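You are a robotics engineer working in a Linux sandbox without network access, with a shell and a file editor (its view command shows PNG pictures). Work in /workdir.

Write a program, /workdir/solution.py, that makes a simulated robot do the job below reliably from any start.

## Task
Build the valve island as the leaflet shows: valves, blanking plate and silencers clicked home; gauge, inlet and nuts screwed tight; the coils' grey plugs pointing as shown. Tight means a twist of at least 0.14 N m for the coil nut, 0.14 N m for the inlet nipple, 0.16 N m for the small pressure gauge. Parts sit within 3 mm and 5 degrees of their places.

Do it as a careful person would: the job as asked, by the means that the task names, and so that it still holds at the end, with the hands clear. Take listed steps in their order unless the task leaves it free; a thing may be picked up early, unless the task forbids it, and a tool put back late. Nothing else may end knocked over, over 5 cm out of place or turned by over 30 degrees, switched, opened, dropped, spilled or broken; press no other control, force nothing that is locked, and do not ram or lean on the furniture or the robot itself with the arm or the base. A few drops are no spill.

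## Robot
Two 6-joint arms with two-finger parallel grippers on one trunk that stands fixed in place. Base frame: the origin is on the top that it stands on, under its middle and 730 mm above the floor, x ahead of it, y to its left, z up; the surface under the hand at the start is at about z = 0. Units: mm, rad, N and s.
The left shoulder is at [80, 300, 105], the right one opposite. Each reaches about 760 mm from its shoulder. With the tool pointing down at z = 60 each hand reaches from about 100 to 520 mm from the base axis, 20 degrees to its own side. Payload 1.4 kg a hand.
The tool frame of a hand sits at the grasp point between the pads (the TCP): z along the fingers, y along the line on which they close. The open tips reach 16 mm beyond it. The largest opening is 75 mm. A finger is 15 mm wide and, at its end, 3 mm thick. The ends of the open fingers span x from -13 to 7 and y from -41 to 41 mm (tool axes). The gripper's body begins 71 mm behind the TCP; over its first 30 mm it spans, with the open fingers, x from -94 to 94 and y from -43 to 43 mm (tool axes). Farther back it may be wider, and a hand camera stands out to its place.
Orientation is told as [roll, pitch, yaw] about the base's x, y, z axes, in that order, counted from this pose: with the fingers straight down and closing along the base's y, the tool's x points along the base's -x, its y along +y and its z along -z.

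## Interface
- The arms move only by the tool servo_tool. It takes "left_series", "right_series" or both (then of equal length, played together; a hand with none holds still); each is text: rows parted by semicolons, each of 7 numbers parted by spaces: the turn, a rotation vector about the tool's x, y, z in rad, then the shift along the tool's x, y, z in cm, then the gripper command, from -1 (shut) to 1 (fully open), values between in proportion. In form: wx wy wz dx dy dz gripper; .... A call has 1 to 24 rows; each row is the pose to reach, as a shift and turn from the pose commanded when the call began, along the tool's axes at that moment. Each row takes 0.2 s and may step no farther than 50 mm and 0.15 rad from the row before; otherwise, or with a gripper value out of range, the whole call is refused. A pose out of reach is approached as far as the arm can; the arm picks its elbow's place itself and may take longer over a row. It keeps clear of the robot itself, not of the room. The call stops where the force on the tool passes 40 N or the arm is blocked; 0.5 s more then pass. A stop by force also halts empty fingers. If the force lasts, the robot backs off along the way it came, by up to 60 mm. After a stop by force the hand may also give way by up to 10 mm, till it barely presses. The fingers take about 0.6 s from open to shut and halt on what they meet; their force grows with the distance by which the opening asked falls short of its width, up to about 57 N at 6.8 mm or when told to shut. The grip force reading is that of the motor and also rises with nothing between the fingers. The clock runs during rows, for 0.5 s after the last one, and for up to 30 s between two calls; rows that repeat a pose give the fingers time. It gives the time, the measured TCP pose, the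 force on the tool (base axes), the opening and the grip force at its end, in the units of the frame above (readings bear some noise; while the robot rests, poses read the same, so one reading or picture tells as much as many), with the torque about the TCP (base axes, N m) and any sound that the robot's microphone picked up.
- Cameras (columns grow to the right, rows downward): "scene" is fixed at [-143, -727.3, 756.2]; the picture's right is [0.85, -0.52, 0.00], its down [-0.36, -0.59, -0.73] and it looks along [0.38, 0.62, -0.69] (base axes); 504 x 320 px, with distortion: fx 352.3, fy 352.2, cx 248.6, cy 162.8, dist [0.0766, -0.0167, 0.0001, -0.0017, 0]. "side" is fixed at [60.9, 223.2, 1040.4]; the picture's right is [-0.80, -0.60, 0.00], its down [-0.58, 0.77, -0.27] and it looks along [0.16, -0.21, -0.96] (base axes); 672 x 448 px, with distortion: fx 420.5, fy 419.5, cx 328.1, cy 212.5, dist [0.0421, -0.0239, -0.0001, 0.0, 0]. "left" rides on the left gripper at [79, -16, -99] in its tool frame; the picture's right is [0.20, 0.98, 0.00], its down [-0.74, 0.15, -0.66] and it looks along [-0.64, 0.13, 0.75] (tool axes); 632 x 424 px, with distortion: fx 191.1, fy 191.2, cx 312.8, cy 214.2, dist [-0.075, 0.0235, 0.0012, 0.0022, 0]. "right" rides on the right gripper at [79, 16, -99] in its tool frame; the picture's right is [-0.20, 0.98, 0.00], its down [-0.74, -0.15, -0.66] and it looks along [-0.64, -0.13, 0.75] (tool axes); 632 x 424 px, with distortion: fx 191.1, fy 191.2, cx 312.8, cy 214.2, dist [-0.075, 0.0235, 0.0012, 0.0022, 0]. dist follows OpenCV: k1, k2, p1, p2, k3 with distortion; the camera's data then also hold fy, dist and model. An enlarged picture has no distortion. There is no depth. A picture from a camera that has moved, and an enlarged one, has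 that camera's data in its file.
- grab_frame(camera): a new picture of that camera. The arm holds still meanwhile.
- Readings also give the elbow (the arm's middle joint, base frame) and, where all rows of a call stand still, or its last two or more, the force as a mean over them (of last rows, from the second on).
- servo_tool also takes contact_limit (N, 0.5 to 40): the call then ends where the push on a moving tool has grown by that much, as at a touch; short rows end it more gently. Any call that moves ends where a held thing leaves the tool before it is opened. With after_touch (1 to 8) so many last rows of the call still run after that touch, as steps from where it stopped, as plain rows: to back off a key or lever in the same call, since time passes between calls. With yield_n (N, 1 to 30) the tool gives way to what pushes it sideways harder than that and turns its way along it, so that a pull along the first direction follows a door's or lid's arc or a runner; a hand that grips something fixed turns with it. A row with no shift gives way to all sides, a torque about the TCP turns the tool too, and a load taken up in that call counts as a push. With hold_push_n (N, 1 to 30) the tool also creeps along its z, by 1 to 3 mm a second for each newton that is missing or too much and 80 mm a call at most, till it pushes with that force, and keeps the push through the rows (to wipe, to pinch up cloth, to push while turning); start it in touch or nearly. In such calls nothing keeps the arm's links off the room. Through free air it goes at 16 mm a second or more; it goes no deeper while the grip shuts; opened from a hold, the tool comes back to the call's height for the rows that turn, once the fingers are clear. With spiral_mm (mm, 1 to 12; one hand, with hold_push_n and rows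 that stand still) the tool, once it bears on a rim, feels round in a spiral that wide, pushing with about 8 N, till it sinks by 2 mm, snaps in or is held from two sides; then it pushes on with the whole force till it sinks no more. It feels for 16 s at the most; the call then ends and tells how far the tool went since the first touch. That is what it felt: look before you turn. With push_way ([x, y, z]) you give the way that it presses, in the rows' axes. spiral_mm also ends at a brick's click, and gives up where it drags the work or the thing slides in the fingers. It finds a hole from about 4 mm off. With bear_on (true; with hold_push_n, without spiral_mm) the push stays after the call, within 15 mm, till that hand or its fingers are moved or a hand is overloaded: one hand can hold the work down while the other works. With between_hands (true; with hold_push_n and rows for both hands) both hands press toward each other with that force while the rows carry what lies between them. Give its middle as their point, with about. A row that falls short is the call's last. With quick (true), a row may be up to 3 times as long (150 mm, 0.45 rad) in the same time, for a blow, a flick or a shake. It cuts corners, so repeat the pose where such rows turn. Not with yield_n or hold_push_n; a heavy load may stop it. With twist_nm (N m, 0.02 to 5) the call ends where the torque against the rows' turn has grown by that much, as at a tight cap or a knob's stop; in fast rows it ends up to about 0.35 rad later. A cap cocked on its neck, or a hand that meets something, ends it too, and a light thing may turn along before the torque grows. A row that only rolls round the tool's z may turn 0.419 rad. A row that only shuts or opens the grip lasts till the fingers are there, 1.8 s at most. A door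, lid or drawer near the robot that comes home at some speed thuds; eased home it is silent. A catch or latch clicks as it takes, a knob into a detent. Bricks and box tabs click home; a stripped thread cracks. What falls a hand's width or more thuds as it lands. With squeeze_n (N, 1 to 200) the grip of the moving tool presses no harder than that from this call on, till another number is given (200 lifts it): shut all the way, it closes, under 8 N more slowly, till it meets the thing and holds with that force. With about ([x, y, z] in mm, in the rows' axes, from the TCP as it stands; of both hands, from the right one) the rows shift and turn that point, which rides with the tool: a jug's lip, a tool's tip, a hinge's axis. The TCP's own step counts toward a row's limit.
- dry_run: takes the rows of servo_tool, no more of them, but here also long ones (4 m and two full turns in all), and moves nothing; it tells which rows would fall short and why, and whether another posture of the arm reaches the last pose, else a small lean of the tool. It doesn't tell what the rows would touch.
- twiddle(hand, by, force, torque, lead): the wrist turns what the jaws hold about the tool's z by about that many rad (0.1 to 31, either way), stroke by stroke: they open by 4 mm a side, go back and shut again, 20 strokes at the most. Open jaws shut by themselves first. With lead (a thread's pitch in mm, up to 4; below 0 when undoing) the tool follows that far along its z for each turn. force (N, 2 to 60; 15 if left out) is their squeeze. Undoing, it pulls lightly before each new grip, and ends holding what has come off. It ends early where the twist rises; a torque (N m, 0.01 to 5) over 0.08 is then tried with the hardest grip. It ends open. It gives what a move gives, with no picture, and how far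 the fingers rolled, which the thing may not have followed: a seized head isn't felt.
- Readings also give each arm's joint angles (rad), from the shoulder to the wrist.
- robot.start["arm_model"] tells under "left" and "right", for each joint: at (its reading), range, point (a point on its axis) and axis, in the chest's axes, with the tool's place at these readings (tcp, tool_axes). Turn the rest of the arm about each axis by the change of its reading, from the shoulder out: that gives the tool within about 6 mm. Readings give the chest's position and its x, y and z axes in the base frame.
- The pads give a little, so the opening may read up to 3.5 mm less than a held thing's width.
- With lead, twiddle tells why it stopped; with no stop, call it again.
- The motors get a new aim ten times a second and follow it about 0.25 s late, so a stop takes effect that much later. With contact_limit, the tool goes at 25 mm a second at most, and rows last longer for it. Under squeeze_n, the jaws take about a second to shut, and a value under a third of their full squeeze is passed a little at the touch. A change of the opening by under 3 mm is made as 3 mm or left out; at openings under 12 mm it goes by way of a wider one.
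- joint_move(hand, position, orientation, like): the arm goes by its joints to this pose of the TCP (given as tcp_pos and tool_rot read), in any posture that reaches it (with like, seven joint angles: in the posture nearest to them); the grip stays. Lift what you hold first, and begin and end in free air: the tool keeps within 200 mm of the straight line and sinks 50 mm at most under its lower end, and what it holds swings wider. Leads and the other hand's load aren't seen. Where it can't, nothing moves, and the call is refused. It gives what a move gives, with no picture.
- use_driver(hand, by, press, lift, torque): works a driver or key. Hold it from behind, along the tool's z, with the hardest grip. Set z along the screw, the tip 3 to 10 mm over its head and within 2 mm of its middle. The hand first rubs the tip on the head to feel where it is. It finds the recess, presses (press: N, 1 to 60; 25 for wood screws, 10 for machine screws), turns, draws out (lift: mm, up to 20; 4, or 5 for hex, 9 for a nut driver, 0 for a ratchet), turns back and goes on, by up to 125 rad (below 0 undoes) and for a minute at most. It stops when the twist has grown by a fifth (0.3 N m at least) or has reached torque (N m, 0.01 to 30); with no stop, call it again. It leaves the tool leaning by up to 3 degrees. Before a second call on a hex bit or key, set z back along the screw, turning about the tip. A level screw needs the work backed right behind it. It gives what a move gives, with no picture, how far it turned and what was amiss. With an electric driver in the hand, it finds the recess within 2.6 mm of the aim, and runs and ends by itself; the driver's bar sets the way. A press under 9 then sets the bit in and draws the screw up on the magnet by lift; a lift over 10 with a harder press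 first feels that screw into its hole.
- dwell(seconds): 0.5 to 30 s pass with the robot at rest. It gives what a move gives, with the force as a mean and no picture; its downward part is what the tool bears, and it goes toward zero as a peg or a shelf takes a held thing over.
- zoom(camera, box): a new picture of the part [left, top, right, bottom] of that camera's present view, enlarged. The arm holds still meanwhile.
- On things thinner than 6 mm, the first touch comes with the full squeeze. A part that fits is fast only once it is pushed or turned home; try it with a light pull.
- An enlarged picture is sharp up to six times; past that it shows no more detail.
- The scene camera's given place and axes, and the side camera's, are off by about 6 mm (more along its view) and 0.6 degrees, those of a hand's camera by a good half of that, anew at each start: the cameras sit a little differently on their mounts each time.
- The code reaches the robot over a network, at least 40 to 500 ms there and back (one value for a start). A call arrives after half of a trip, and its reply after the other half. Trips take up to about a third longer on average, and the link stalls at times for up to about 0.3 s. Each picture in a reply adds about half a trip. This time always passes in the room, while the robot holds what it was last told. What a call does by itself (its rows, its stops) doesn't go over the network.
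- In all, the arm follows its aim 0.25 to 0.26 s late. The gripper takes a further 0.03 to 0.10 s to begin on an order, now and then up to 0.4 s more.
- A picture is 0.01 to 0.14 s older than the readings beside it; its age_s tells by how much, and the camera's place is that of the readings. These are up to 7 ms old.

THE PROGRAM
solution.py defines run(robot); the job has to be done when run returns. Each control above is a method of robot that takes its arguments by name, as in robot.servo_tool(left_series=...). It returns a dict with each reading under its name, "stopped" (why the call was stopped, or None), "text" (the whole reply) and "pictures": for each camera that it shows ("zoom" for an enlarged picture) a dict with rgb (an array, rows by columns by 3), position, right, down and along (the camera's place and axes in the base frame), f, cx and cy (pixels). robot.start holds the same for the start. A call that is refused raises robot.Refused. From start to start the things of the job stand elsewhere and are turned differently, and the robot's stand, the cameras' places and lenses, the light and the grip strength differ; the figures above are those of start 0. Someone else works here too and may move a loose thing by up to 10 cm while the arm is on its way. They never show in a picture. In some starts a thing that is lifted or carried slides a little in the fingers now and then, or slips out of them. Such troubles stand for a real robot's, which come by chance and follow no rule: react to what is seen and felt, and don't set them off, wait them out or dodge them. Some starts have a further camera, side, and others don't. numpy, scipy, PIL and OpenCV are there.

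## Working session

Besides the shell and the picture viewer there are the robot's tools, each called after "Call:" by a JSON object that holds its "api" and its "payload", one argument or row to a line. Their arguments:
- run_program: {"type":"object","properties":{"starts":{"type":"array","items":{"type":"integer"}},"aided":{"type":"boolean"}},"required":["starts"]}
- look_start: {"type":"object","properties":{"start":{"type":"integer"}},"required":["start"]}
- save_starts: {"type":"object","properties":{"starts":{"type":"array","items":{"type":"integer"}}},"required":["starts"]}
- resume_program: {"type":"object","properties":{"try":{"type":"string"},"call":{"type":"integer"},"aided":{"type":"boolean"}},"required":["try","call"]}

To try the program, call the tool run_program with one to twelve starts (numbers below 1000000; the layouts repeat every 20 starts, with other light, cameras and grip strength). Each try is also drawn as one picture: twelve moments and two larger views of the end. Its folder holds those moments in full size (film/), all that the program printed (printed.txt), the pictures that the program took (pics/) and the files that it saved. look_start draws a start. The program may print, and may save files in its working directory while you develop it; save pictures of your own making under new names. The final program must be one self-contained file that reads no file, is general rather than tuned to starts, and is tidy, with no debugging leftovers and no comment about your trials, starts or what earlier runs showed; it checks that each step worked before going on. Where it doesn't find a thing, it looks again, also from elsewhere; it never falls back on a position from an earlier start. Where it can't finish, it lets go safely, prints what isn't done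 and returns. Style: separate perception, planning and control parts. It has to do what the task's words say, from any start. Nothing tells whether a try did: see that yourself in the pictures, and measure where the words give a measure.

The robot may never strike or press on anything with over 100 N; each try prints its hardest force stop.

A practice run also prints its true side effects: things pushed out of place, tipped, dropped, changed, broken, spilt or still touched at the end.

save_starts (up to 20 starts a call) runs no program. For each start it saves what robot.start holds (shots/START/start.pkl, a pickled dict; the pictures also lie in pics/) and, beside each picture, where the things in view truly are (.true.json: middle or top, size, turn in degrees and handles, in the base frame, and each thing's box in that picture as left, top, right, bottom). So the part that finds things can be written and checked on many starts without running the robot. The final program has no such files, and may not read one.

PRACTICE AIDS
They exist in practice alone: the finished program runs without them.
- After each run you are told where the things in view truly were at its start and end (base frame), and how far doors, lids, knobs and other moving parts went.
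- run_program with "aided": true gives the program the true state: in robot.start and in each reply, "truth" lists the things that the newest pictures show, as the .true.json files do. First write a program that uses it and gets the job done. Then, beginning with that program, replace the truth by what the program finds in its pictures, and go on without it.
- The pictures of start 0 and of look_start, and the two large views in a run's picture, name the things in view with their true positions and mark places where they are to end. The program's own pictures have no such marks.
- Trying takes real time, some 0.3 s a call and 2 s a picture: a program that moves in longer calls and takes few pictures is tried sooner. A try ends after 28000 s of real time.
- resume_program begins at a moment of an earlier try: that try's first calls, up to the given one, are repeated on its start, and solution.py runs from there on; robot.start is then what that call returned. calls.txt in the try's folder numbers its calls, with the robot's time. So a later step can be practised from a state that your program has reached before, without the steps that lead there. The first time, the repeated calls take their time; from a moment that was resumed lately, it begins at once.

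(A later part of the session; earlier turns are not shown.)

```bash
cd /workdir && wc -l src/* dev/*.py && cat build.py
```

```text
    20 src/00_head.py
   153 src/10_geometry.py
   190 src/20_solids.py
   115 src/25_models.py
   105 src/27_kinds.py
   301 src/30_pictures.py
    87 src/35_calibration.py
   233 src/40_finding.py
   136 src/45_scene.py
   168 src/50_space.py
   270 src/55_grasps.py
   166 src/60_arm.py
   154 src/62_cell.py
   132 src/65_handling.py
   172 src/67_fitting.py
    42 src/70_job.py
    75 dev/D.py
     3 dev/S.py
    15 dev/c1.py
    23 dev/c2.py
    21 dev/c3.py
    38 dev/c4.py
    49 dev/core.py
    19 dev/dbg1.py
    11 dev/dbg2.py
    38 dev/e1.py
    87 dev/e2.py
    22 dev/e3.py
   102 dev/e4.py
     5 dev/e5.py
    25 dev/e6.py
    21 dev/e7.py
     2 dev/e8.py
   167 dev/fit.py
    16 dev/gmm.py
    57 dev/log.py
    48 dev/m_fin.py
    24 dev/m_man.py
    53 dev/m_parts.py
    32 dev/m_room.py
    52 dev/off.py
    38 dev/palette.py
     9 dev/pl.py
    33 dev/pt.py
    20 dev/rig.py
    16 dev/t1.py
    26 dev/t2.py
    37 dev/t3.py
    24 dev/t4.py
    15 dev/t5.py
    12 dev/t6.py
    15 dev/top.py
    65 dev/x.py
  3759 total
import glob,sys,dis,builtins
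def text(extra=()):
    return '\n\n'.join(open(f).read().rstrip('\n')+'\n' for f in sorted(glob.glob('/workdir/src/*.py'))+list(extra))
def check(src):
    code=compile(src,'solution.py','exec'); G={}; exec(code,G)
    def walk(c):
        for i in dis.get_instructions(c):
            if i.opname=='LOAD_GLOBAL' and i.argval not in G and not hasattr(builtins,i.argval): print('UNDEFINED',i.argval,'in',c.co_name)
        for k in c.co_consts:
            if hasattr(k,'co_code'): walk(k)
    walk(code)
if __name__=='__main__':
    src=text(sys.argv[1:]); open('/workdir/solution.py','w').write(src); check(src)
```

```bash
cd /workdir && cat src/00_head.py src/10_geometry.py src/20_solids.py
```

```text
"""Builds the valve island with two soft arms and their hand cameras.

Geometry    poses, solid models of the things, the arms' kinematics
Perception  fits the models to pictures, calibrates the arms, finds the parts
Planning    chooses grasps, regrasps and free paths
Control     moves the arms; picks, sets down, clicks in and screws in
Job         the leaflet's steps, each checked before the next

Lengths are in mm, angles in rad, forces in N.  A pose is a 4 x 4 matrix.
"""
from collections import Counter
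from contextlib import suppress
from dataclasses import dataclass, field
from functools import cache, cached_property, lru_cache
from itertools import product

import cv2
import numpy as np
from scipy.spatial import ConvexHull, cKDTree
from scipy.spatial.transform import Rotation
# ======================================================================================
# Geometry: poses
# ======================================================================================

X, Y, Z = np.eye(3)


def norm(vectors):
    return np.linalg.norm(vectors, axis=-1)


def unit(vectors):
    vectors = np.asarray(vectors, float)
    return vectors / np.maximum(norm(vectors), 1e-12)[..., None]


def pose(rotation=np.eye(3), position=(0, 0, 0)):
    rotation, position = np.asarray(rotation, float), np.asarray(position, float)
    result = np.zeros(np.broadcast_shapes(rotation.shape[:-2], position.shape[:-1]) + (4, 4))
    result[..., :3, :3], result[..., :3, 3], result[..., 3, 3] = rotation, position, 1
    return result


def shift(x, y, z):
    return pose(position=np.stack(np.broadcast_arrays(x, y, z), -1))


def turn(axis, angle=1.0):
    """The pose that turns by angle * axis, a rotation vector."""
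    vector = np.asarray(angle, float)[..., None] * np.asarray(axis, float)
    matrix = Rotation.from_rotvec(vector.reshape(-1, 3)).as_matrix()
    return pose(matrix.reshape(vector.shape[:-1] + (3, 3)))


def inverse(poses):
    back = np.swapaxes(poses[..., :3, :3], -1, -2)
    return pose(back, -(back @ poses[..., :3, 3:])[..., 0])


def carry(poses, points):
    """Points of the inner frame, told in the outer one."""
    turned = np.asarray(points, float) @ np.swapaxes(poses[..., :3, :3], -1, -2)
    return turned + (poses[..., :3, 3] if poses.ndim == 2 else poses[..., None, :3, 3])


def as_step(poses):
    """Six numbers for a pose: its shift, then its rotation vector."""
    vector = Rotation.from_matrix(poses[..., :3, :3].reshape(-1, 3, 3)).as_rotvec()
    return np.concatenate([poses[..., :3, 3], vector.reshape(poses.shape[:-2] + (3,))], -1)


def as_pose(steps):
    steps = np.asarray(steps, float)
    return pose(position=steps[..., :3]) @ turn(steps[..., 3:])


def between(first, second):
    return as_step(inverse(first) @ second)


def moved(poses, vector):
    """The poses shifted along the outer frame's axes."""
    return pose(position=vector) @ poses


def on_table(x, y, yaw, z=0.0):
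    return shift(x, y, z) @ turn(Z, yaw)


def yaw_of(poses):
    return np.arctan2(poses[..., 1, 0], poses[..., 0, 0])


def tilt_of(poses):
    return np.arccos(np.clip(poses[..., 2, 2], -1, 1))


def aligning(first, second):
    """The shortest turn that takes one direction into the other."""
    first, second = unit(first), unit(second)
    axis = np.cross(first, second)
    if norm(axis) < 1e-6:
        axis = np.cross(first, X if abs(first[0]) < 0.9 else Y)
    return turn(unit(axis), np.arccos(np.clip(first @ second, -1, 1)))


def circle_steps(count):
    return 2 * np.pi * np.arange(count) / count


def sphere_points(count):
    z = 1 - (2 * np.arange(count) + 1) / count
    angle = np.arange(count) * np.pi * (3 - np.sqrt(5))
    return np.c_[np.sqrt(1 - z * z)[:, None] * np.c_[np.cos(angle), np.sin(angle)], z]


# ======================================================================================
# Geometry: the arms
# ======================================================================================

# Joints, alike for both arms: heading, shoulder, elbow, wrist pitch, wrist yaw, roll.
SHOULDER = np.array([20.0, 0, 105])
UPPER_ARM = np.array([0.0, 0, 264])
FOREARM = np.array([-60.0, 0, 245])
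WRIST = np.array([0.0, 0, 74])
HAND = np.array([44.0, 0, 166.25])
LINKS = [(Z, SHOULDER), (Y, UPPER_ARM), (Y, FOREARM), (Y, WRIST), (X, np.zeros(3)), (Z, HAND)]
JOINT_LOW = np.array([-2.5, -1.53, 0.04, -1.535, -1.53, -2.055])
JOINT_HIGH = np.array([2.5, 2.05, 3.05, 1.535, 1.53, 2.055])
TOOL_DOWN = turn(Y, np.pi)


def link_frames(foot, joints):
    """The frame at the far end of each link; the last one is the tool's."""
    frames = [pose(position=foot)]
    for index, (axis, link) in enumerate(LINKS):
        frames.append(frames[-1] @ turn(axis, joints[..., index]) @ pose(position=link))
    return frames[1:]


def forward(foot, joints):
    return link_frames(foot, joints)[-1]


def backward(foot, tools):
    """Joints for tool poses, with the elbow up; NaN where the arm is too short."""
    wrist = tools[..., :3, 3] - tools[..., :3, :3] @ HAND - foot
    heading = np.arctan2(wrist[..., 1], wrist[..., 0])
    local = turn(Z, -heading) @ tools
    pitch = np.arctan2(local[..., 0, 2], local[..., 2, 2]) % (2 * np.pi)
    side = -np.arcsin(np.clip(local[..., 1, 2], -1, 1))
    roll = np.arctan2(local[..., 1, 0], local[..., 1, 1])
    out = np.hypot(wrist[..., 0], wrist[..., 1]) - SHOULDER[0] - WRIST[2] * np.sin(pitch)
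    up = wrist[..., 2] - SHOULDER[2] - WRIST[2] * np.cos(pitch)
    upper, fore = norm(UPPER_ARM), norm(FOREARM)
    cosine = (out ** 2 + up ** 2 - upper ** 2 - fore ** 2) / (2 * upper * fore)
    bend = np.arccos(np.where(np.abs(cosine) < 1, cosine, np.nan))
    shoulder = np.arctan2(out, up) - np.arctan2(fore * np.sin(bend), upper + fore * np.cos(bend))
    elbow = bend - np.arctan2(FOREARM[0], FOREARM[2])
    return np.stack([heading, shoulder, elbow, pitch - shoulder - elbow, side, roll], -1)


def jacobian(foot, joints):
    """The tool's motion in base axes (shift, then turn) for each joint's."""
    frames = link_frames(foot, joints)
    origins = [np.asarray(foot)] + [frame[:3, 3] for frame in frames[:-1]]
    axes = np.array([frame[:3, :3] @ axis for frame, (axis, _) in zip(frames, LINKS)])
    return np.r_[np.cross(axes, frames[-1][:3, 3] - origins).T, axes.T]


def joint_margin(joints):
    """How far the joints are from their nearest limit; below 0 when out of reach."""
    return np.nan_to_num(np.minimum(joints - JOINT_LOW, JOINT_HIGH - joints).min(-1), nan=-1.0)
# ======================================================================================
# Geometry: solid models
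# ======================================================================================

# STEEL stands for all that has no colour of its own: polished metal, holes, print.
TABLE, WOOD, ALU, WHITE, GREY, BLACK, BRASS, RED, BLUE, GREEN, STEEL = range(11)


class Solid:
    """A convex piece of one material."""

    def __init__(self, corners, material):
        self.corners, self.material = np.asarray(corners, float), material
        hull = ConvexHull(self.corners)
        normals = hull.equations[:, :3]
        self.triangles, self.normals = self.corners[hull.simplices], normals
        self.planes = np.unique(hull.equations.round(5), axis=0)
        self.centre, self.volume = self.corners.mean(0), hull.volume
        self.radius = norm(self.corners - self.centre).max()
        edges = {}
        for face, (corner_ids, others) in enumerate(zip(hull.simplices, hull.neighbors)):
            for opposite, other in enumerate(others):
                if other > face and normals[face] @ normals[other] < 0.9999:
                    edges[tuple(sorted(np.delete(corner_ids, opposite)))] = (face, other)
        self.edges = [(*self.corners[list(ends)], *normals[list(faces)])
                      for ends, faces in sorted(edges.items())]

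    def depth(self, points):
        """How far points lie inside; outside, at most their distance, below 0."""
        return -(points @ self.planes[:, :3].T + self.planes[:, 3]).max(-1)

    def hides(self, points, eye, grown):
        hidden = np.zeros(len(points), bool)
        rays = eye - points
        along = np.clip(((self.centre - points) * rays).sum(1) / (rays * rays).sum(1), 0, 1)
        near = norm(points + along[:, None] * rays - self.centre) < self.radius + max(grown, 0)
        if near.any():
            gap = points[near] @ self.planes[:, :3].T + self.planes[:, 3] - grown
            rate = rays[near] @ self.planes[:, :3].T
            rate[np.abs(rate) < 1e-9] = 1e-9
            enter = np.where(rate < 0, -gap / rate, 0).max(1).clip(0)
            hidden[near] = enter < np.where(rate > 0, -gap / rate, 1).min(1).clip(None, 1)
        return hidden


class Mark:
    """A flat convex patch on a face: a hole's mouth, a label."""

    def __init__(self, outline, place, material):
        self.outline, self.place, self.material = np.asarray(outline, float), place, material
        corners, normal = carry(place, np.c_[outline, np.zeros(len(outline))]), place[:3, 2]
        self.edges = [(*ends, normal, normal) for ends in zip(corners, np.roll(corners, -1, 0))]

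    def covers(self, points):
        local = carry(inverse(self.place), points)
        planes = ConvexHull(self.outline).equations
        inside = (local[:, :2] @ planes[:, :2].T + planes[:, 2]).max(1) < 0
        return inside & (np.abs(local[:, 2]) < 0.3)


def ring(diameter, sides=24):
    angles = circle_steps(sides)
    return diameter / 2 * np.c_[np.cos(angles), np.sin(angles)]


def rectangle(x0, x1, y0, y1):
    return np.array([[x0, y0], [x1, y0], [x1, y1], [x0, y1]], float)


def loft(material, *levels):
    """The solid through outlines at heights: (outline, z), ..."""
    return Solid(np.vstack([np.c_[line, np.full(len(line), z)] for line, z in levels]), material)


def prism(material, outline, bottom, top):
    return loft(material, (outline, bottom), (outline, top))


def lathe(material, *profile, at=(0, 0), sides=24):
    """The round solid with these (diameter, z) pairs."""
    return loft(material, *[(ring(diameter, sides) + at, z) for diameter, z in profile])


def disc(material, diameter, x, y, z, down=False):
    return Mark(ring(diameter, 20), shift(x, y, z) @ turn(X, np.pi * down), material)


class Shape:
    """Solids and marks that look the same `folds` times in a turn about z."""

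    SIGHTS = sphere_points(150)
    SEEN_POINTS = 128

    def __init__(self, solids, marks=(), spacing=1.5, folds=1, counts=None):
        self.solids, self.marks, self.folds = solids, marks, folds
        self.corners = np.concatenate([solid.corners for solid in solids])
        volumes = [solid.volume for solid in solids]
        self.centre = np.average([solid.centre for solid in solids], 0, volumes)
        self.radius = norm(self.corners - self.centre).max()
        edges = np.array([edge for piece in [*solids, *marks] for edge in piece.edges])
        spans = edges[:, 1] - edges[:, 0]
        self.counts = np.ceil(norm(spans) / spacing).astype(int) if counts is None else counts
        owner = np.repeat(np.arange(len(edges)), self.counts)
        share = np.concatenate([(np.arange(count) + 0.5) / count for count in self.counts])
        self.points = edges[owner, 0] + share[:, None] * spans[owner]
        self.tangents, self.lengths = unit(spans)[owner], (norm(spans) / self.counts)[owner]
        self.sides = edges[owner, 2:]
        bend = (self.sides[:, 0] * self.sides[:, 1]).sum(1)
        self.rounded = (bend > 0.9) & (bend < 0.9999)

    def hides(self, points, eye, grown=-0.15):
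        hidden = np.zeros(len(points), bool)
        for solid in self.solids:
            hidden[~hidden] = solid.hides(points[~hidden], eye, grown)
        return hidden

    def depth(self, points):
        return np.max([solid.depth(points) for solid in self.solids], 0)

    def apart(self, first, second):
        """About how far the shape's points lie apart at two poses, look-alike turns aside."""
        change = inverse(first) @ second
        twist = np.arctan2(change[..., 1, 0] - change[..., 0, 1], change[..., 0, 0] + change[..., 1, 1])
        period = 2 * np.pi / self.folds
        angle = np.hypot(tilt_of(change), (twist + period / 2) % period - period / 2)
        centre = change[..., :3, :3] @ self.centre + change[..., :3, 3]
        return np.hypot(norm(centre - self.centre), 0.7 * self.radius * angle)

    def nearest(self, place, other):
        """The look-alike turn of a pose that is nearest to the other."""
        change = inverse(place) @ other
        twist, period = np.arctan2(change[1, 0] - change[0, 1], change[0, 0] + change[1, 1]), 2 * np.pi / self.folds
        return place @ turn(Z, period * np.rint(twist / period))

    def unlike(self, places, distance, count):
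        """The first poses that lie this far from all before them."""
        chosen, left = [], np.arange(len(places))
        while len(left) and len(chosen) < count:
            chosen.append(left[0])
            left = left[self.apart(places[left[0]], places[left]) > distance]
        return chosen

    def visible_edges(self, eye):
        facing = (self.sides * unit(eye - self.points)[:, None]).sum(2)
        shown = np.flatnonzero(np.where(self.rounded, facing.prod(1) < 0, facing.max(1) > 0.08))
        return shown[~self.hides(self.points[shown], eye)]

    def surface(self, count):
        """Evenly spread surface points, their normals and materials, and the area of each."""
        triangles = np.concatenate([solid.triangles for solid in self.solids])
        normals = np.concatenate([solid.normals for solid in self.solids])
        materials = np.concatenate([[s.material] * len(s.triangles) for s in self.solids])
        areas = norm(np.cross(*np.swapaxes(triangles[:, 1:] - triangles[:, :1], 0, 1))) / 2
        chosen = np.searchsorted(areas.cumsum(), (np.arange(count) + 0.5) / count * areas.sum())
        u, v = (np.arange(count)[:, None] * [0.754877666, 0.569840291] % 1).T
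        shares = np.c_[1 - np.sqrt(u), np.sqrt(u) * (1 - v), np.sqrt(u) * v]
        points, materials = (shares[..., None] * triangles[chosen]).sum(1), materials[chosen]
        for mark in self.marks:
            materials[mark.covers(points)] = mark.material
        return points, normals[chosen], materials, areas.sum() / count

    @cached_property
    def outline(self):
        """Few points that span the shape: its hull's corners and some of its surface."""
        corners = self.corners[ConvexHull(self.corners).vertices]
        return np.r_[corners[::1 + len(corners) // 40], self.surface(30)[0]]

    @cached_property
    def looks(self):
        """For each of SIGHTS: points spread over what is seen, their materials, its area."""
        points, normals, materials, area = self.surface(2500)
        seen, areas = [], []
        for sight in self.SIGHTS:
            weights = (normals @ sight).clip(0)
            front = np.flatnonzero(weights)
            lifted = points[front] + 0.3 * normals[front]
            weights[front[self.hides(lifted, self.centre + 200 * sight)]] = 0
            spread = (np.arange(self.SEEN_POINTS) + 0.5) / self.SEEN_POINTS * weights.sum()
            seen.append(np.searchsorted(weights.cumsum(), spread))
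            areas.append(weights.sum() * area)
        seen = np.array(seen)
        return points[seen].astype(np.float32), materials[seen], np.array(areas)


def joined(pieces):
    """One shape of several (shape, pose)."""
    return Shape([Solid(carry(place, solid.corners), solid.material)
                  for shape, place in pieces for solid in shape.solids],
                 [Mark(mark.outline, place @ mark.place, mark.material)
                  for shape, place in pieces for mark in shape.marks], spacing=2.0)
```

```bash
cd /workdir && cat src/25_models.py src/27_kinds.py
```

```text
TOP, STUD_TOP = 32.0, 40.0
STATIONS = (-75.0, -33.0, 9.0, 51.0)
GAUGE_PORT, SILENCER_PORT, INLET_PORT = -122.0, 88.0, 124.0


def manifold_shape():
    places = [(x, y) for x in STATIONS for y in (-15, 15)]
    studs = [lathe(BRASS, (7.95, TOP), (7.95, 38.6), (5.8, STUD_TOP), at=at, sides=16) for at in places]
    ports = [disc(STEEL, size, x, y, TOP) for size, x, y in
             [(11.2, GAUGE_PORT, 0), (14.5, INLET_PORT, 0),
              (6.8, SILENCER_PORT, -21), (6.8, SILENCER_PORT, 21)]]
    tag = Mark(rectangle(112.1, 136.1, -32, -14.1), shift(0, 0, TOP), BLUE)
    return Shape([prism(ALU, rectangle(-145.5, 145.5, -49.5, 49.5), 0.5, 6),
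                  prism(ALU, rectangle(-141.55, 141.55, -33.55, 33.55), 6, TOP - 0.2), *studs],
                 [tag, *ports], 4)


MANIFOLD = manifold_shape()


def board_shape(*fixtures):
    label = Mark(rectangle(-126.5, -115.3, -40.5, 40.5), shift(0, 0, BOARD_TOP), WHITE)
    return Shape([prism(WOOD, rectangle(-129.7, 129.7, -124.7, 124.7), 0, BOARD_TOP), *fixtures],
                 [label], 4)


BOARD_TOP = 9.0
VALVE_BOARD = board_shape(*[lathe(BLACK, (7, BOARD_TOP), (7, 18.5), at=(55, y), sides=12)
                            for y in (-70, 0, 70)])
FITTINGS_BOARD = board_shape(prism(BLACK, rectangle(42.3, 68, -94.7, 94.7), BOARD_TOP, 24.6),
                             *[lathe(BLACK, (5.8, BOARD_TOP), (5.8, 16.5), at=(-55, y), sides=12)
                               for y in (-20, 30, 80)])
LEAFLET = Shape([Solid([(x, y, z) for x, z in ((0, 1), (149, 259), (149, 1)) for y in (-210, 210)],
                       WHITE)], spacing=6)
TABLE_DEPTH, TABLE_WIDTH = 760.0, 1232.0
TABLE_TOP = Shape([prism(TABLE, rectangle(-TABLE_DEPTH, 0, -TABLE_WIDTH / 2, TABLE_WIDTH / 2), -1, 0)],
                  spacing=15)


def block(x0, x1, y0, y1, height):
    return Shape([prism(BLACK, rectangle(x0, x1, y0, y1), 0, height)], spacing=1000)


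POLE = Shape([lathe(BLACK, (100, 0), (100, 900), sides=12)], spacing=1000)
FOOT_PLATE, PARKED_ARM = block(-80, 60, -105, 105, 12), block(-60, 300, -90, 90, 600)
WALLS = [block(-1100, 300, *sorted([side * (TABLE_WIDTH / 2 - 10), side * 1000]), 900) for side in (1, -1)]


def hexagon(across_flats):
    return ring(across_flats / np.cos(np.pi / 6), 6)


def valve_shape(colour):
    fittings = [lathe(STEEL, (9, 29.8), (9, 37), at=(0, y), sides=16) for y in (-8.9, -21.9)]
    label = Mark(rectangle(-8, 8, 13, 22), shift(0, -28.75, 0) @ turn(X, np.pi / 2), WHITE)
    return Shape([prism(colour, rectangle(-12.1, 12.1, -28.75, 28.75), 0.2, 29.8),
                  lathe(STEEL, (8.9, 29.8), (8.9, 58), at=(0, STEM), sides=16),
                  lathe(STEEL, (7.3, 58), (7.3, 67), at=(0, STEM), sides=16), *fittings],
                 [label, *[disc(STEEL, 8.8, 0, y, 0.2, down=True) for y in (-15, 15)]])


STEM, VALVE_HEIGHT, COIL_HEIGHT = 14.1, 30.0, 28.0
COIL = Shape([prism(BLACK, rectangle(-11.5, 11.5, -13.45, 13.45), 0.55, 27.45),
              prism(GREY, rectangle(-8.65, 8.65, 13.45, 29.2), 6.55, 25.05),
              lathe(BRASS, (3.9, 25.05), (3.9, 26), at=(0, 22), sides=16)],
             [disc(STEEL, 10, 0, 0, 27.45), disc(STEEL, 10, 0, 0, 0.55, down=True)])
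PLATE = Shape([prism(BLACK, rectangle(-12.1, 12.1, -28.7, 28.7), 0.35, 15.65)],
              [disc(STEEL, 8.8, 0, y, 0.35, down=True) for y in (-15, 15)], folds=2)
NUT = Shape([lathe(BRASS, (20.45, 0.2), (20.45, 11.8))],
            [disc(STEEL, 9.6, 0, 0, 11.8), disc(STEEL, 9.6, 0, 0, 0.2, down=True)], folds=1000)
SILENCER = Shape([lathe(BLACK, (5.7, 0.5), (5.7, 11.7), sides=16),
                  lathe(BLACK, (15.3, 11.7), (15.3, 17.5)),
                  lathe(WHITE, (14.85, 17.5), (14.85, 47.4), (10.95, 49.5))], folds=1000)
NIPPLE = Shape([lathe(BRASS, (12.9, 0.2), (12.9, 8.55)), prism(BRASS, hexagon(19.95), 8.55, 21.1),
                lathe(BRASS, (11.3, 21.1), (11.3, 31.9)), lathe(BRASS, (8.8, 31.9), (8.8, 34.8)),
                lathe(BRASS, (11.3, 34.8), (11.3, 40.7), (8.6, 41.8))],
               [disc(STEEL, 7, 0, 0, 41.8)], folds=6)
GAUGE = Shape([lathe(BRASS, (9.1, 0.1), (9.1, 8.5), sides=16), prism(BRASS, hexagon(13.8), 8.5, 14.9),
               lathe(BLACK, (35.9, 14.9), (39.7, 17.1), (39.7, 34.1), (36.1, 35.15), sides=36)],
              [Mark(ring(35.9, 36), shift(0, 0, 35.15), WHITE)], folds=1000)


def finger_solids(gap):
    def level(side, back, front, inner, outer, z):
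        return rectangle(back, front, *sorted(side * (gap / 2 + np.array([inner, outer])))), z
    levels = [(-7.7, 4, 0.2, 3.4, 16), (-24.8, 3.9, 0.35, 5.4, -4.7), (-66.8, 4.3, 3.4, 22.8, -48)]
    return [loft(BLACK, level(side, *levels[k]), level(side, *levels[k + 1]))
            for side in (-1, 1) for k in (0, 1)]


def finger_outline(gap):
    """The fingers as their camera sees them: by their outline alone."""
    shape = Shape(finger_solids(gap), spacing=1.0)
    shape.rounded[:] = True
    return shape


def hand_shape(gap, side):
    """Fingers, their roots, the rails, the motor, and the camera on its stalk."""
    def root(sign):
        span = sorted(sign * (gap / 2 + np.array([0, 24])))
        return prism(BLACK, rectangle(-95, 4, *span), -63, -46)
    lens = np.array([80, -16 * side, -103])
    cube = [lens + 19 * np.array(way) for way in (*np.eye(3), *-np.eye(3))]
    cube += [lens + [0, y, 0] + 16 * way for y in (-12, 12) for way in (X, -X, Z, -Z)]
    stalk = [end + 5 * way for end in (lens, [-20, 0, -112]) for way in (Y, -Y, Z, -Z)]
    return Shape([*finger_solids(gap), root(-1), root(1),
                  prism(BLACK, rectangle(-94, 4, -43, 43), -82, -62),
                  lathe(BLACK, (60, -190), (60, -82), at=(-44, 0), sides=8),
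                  Solid(cube, BLACK), Solid(stalk, BLACK)], spacing=9.0)


@lru_cache(20)
def hand_in_view(gap):
    return Shape(hand_shape(gap, 1).solids[:-2], spacing=1000)
# ======================================================================================
# Geometry: the kinds of parts, and where the leaflet puts them
# ======================================================================================

@dataclass(eq=False)
class Kind:
    name: str
    shape: Shape
    colours: tuple                    # the materials that give it away from afar
    ups: list                         # its directions that point up when it rests
    stands: list                      # those of them in which it may be set down
    slack: float                      # the tilt from which it settles into them by itself
    grips: list                       # (point, closing direction, width)
    twins: list = ()                  # turns that change its looks but little
    flips: list = ()                  # turns, other than about z, that change nothing

    @cached_property
    def turns(self):
        """All turns that change nothing."""
        turns = turn(Z, circle_steps(min(self.shape.folds, 24)))
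        return np.concatenate([turns, *[turns @ flip for flip in self.flips]])


def half_turns(centre, *axes):
    return [shift(*centre) @ turn(axis, np.pi) @ inverse(shift(*centre)) for axis in axes]


def valve_kind(name, colour):
    grips = [((0, y, 18), X, 24.2) for y in (-12, 0, 12)] + [((0, 0, z), Y, 57.5) for z in (15, 20)]
    return Kind(name, valve_shape(colour), (colour,), [Z, X, -X, Y, -Y], [Z, X, -X], 0.26,
                [*grips, ((0, STEM, 45), Y, 8.9)], half_turns((0, 0, 15), X, Y, Z))


BLUE_VALVE, RED_VALVE, GREEN_VALVE = (valve_kind(f"{name} valve", colour) for name, colour
                                      in (("blue", BLUE), ("red", RED), ("green", GREEN)))
COIL_KIND = Kind("coil", COIL, (BLACK,), [Z, X, -X, -Z, Y], [Z, X, -X, Y], 0.26,
                 [((0, 0, 14), X, 23), ((0, 0, 19), X, 23), ((0, 7.875, 17), Y, 42.65),
                  ((0, -5, 14), Z, 26.9)],
                 half_turns((0, 0, 14), Y))
PLATE_KIND = Kind("blanking plate", PLATE, (BLACK,), [Z, X, -Z], [Z, X], 0.3,
                  [((0, 0, z), Y, 57.4) for z in (4, 8, 12)] + [((0, y, 9), X, 24.2) for y in (-12, 0, 12)]
                  + [((0, 0, 8), Z, 15.3)], half_turns((0, 0, 8), Y))
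NUT_KIND = Kind("coil nut", NUT, (BRASS,), [Z, X], [Z], 0.4, [((0, 0, 7), Y, 20.45), ((0, 0, 6), Z, 11.6)],
                flips=half_turns((0, 0, 6), X))
SILENCER_KIND = Kind("silencer", SILENCER, (WHITE,), [X], [X], 0.0,
                     [((0, 0, 30), Y, 14.85), ((0, 0, 39), Y, 14.85), ((0, 0, 25), Z, 49)])
NIPPLE_KIND = Kind("inlet nipple", NIPPLE, (BRASS,), [Y, Z], [Z, Y], 0.0,
                   [*[((0, 0, 29), way, 11.3) for way in turn(Z, circle_steps(24)[:4])[:, :3, 0]],
                    ((0, 0, 37), X, 11.3), ((0, 0, 15), Y, 19.95), ((0, 0, 15), X, 23), ((0, 0, 21), Z, 41.6)],
                   [*half_turns((0, 0, 17), X), turn(Z, np.pi / 6)])
GAUGE_LEANING = unit([0.73, 0, 0.68])
GAUGE_KIND = Kind("gauge", GAUGE, (WHITE, BLACK), [Z, GAUGE_LEANING, X, -Z], [GAUGE_LEANING, X], 0.13,
                  [((0, 0, 26), Y, 39.7), ((0, 0, 17.6), Z, 35.05)])


@dataclass(eq=False)
class Seat:
    """Where a part belongs, in the manifold's frame, and how it gets there."""

    kind: Kind
    at: tuple
    way: str                          # "screw", "click" or "slide"
    travel: float                     # from the first touch to home
    lean: float                       # the most by which the tool may lean from the part's axis
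    torque: float = 0.0               # N m that count as tight
    wrench: tuple = None              # the TCP's height on the part, and the width, for tightening

    @property
    def centred(self):
        return shift(*self.at)


# The leaflet's steps, in its order.  Stems and grey plugs point away from the blue tag.
VALVE_STATIONS = [STATIONS[index] for index in (0, 1, 3)]
SEATS = [
    Seat(GAUGE_KIND, (GAUGE_PORT, 0, TOP - 7.5), "screw", 7.5, 0.0, 0.16, (35, 39.7)),
    Seat(NIPPLE_KIND, (INLET_PORT, 0, TOP - 8), "screw", 8, 0.0, 0.14, (27.5, 23)),
    *[Seat(SILENCER_KIND, (SILENCER_PORT, y, TOP - 11.7), "click", 11.2, 0.95) for y in (21, -21)],
    Seat(BLUE_VALVE, (STATIONS[0], 0, TOP), "click", 8, 0.3),
    Seat(RED_VALVE, (STATIONS[1], 0, TOP), "click", 8, 0.3),
    Seat(PLATE_KIND, (STATIONS[2], 0, TOP), "click", 8, 0.3),
    Seat(GREEN_VALVE, (STATIONS[3], 0, TOP), "click", 8, 0.3),
    *[Seat(COIL_KIND, (x, STEM, TOP + VALVE_HEIGHT), "slide", 37, 0.45) for x in VALVE_STATIONS],
    *[Seat(NUT_KIND, (x, STEM, TOP + VALVE_HEIGHT + COIL_HEIGHT), "screw", 9, 0.0, 0.14, (19, 20.45))
      for x in VALVE_STATIONS],
]
NEEDED = Counter(seat.kind for seat in SEATS)


@dataclass(eq=False)
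class Thing:
    """A shape at a pose.  Parts have a kind; they are loose, held or fitted."""

    shape: Shape
    place: np.ndarray
    kind: Kind = None
    state: str = "loose"
    seat: Seat = None

    @property
    def centre(self):
        return carry(self.place, self.shape.centre)

    def __iter__(self):
        return iter((self.shape, self.place))
```

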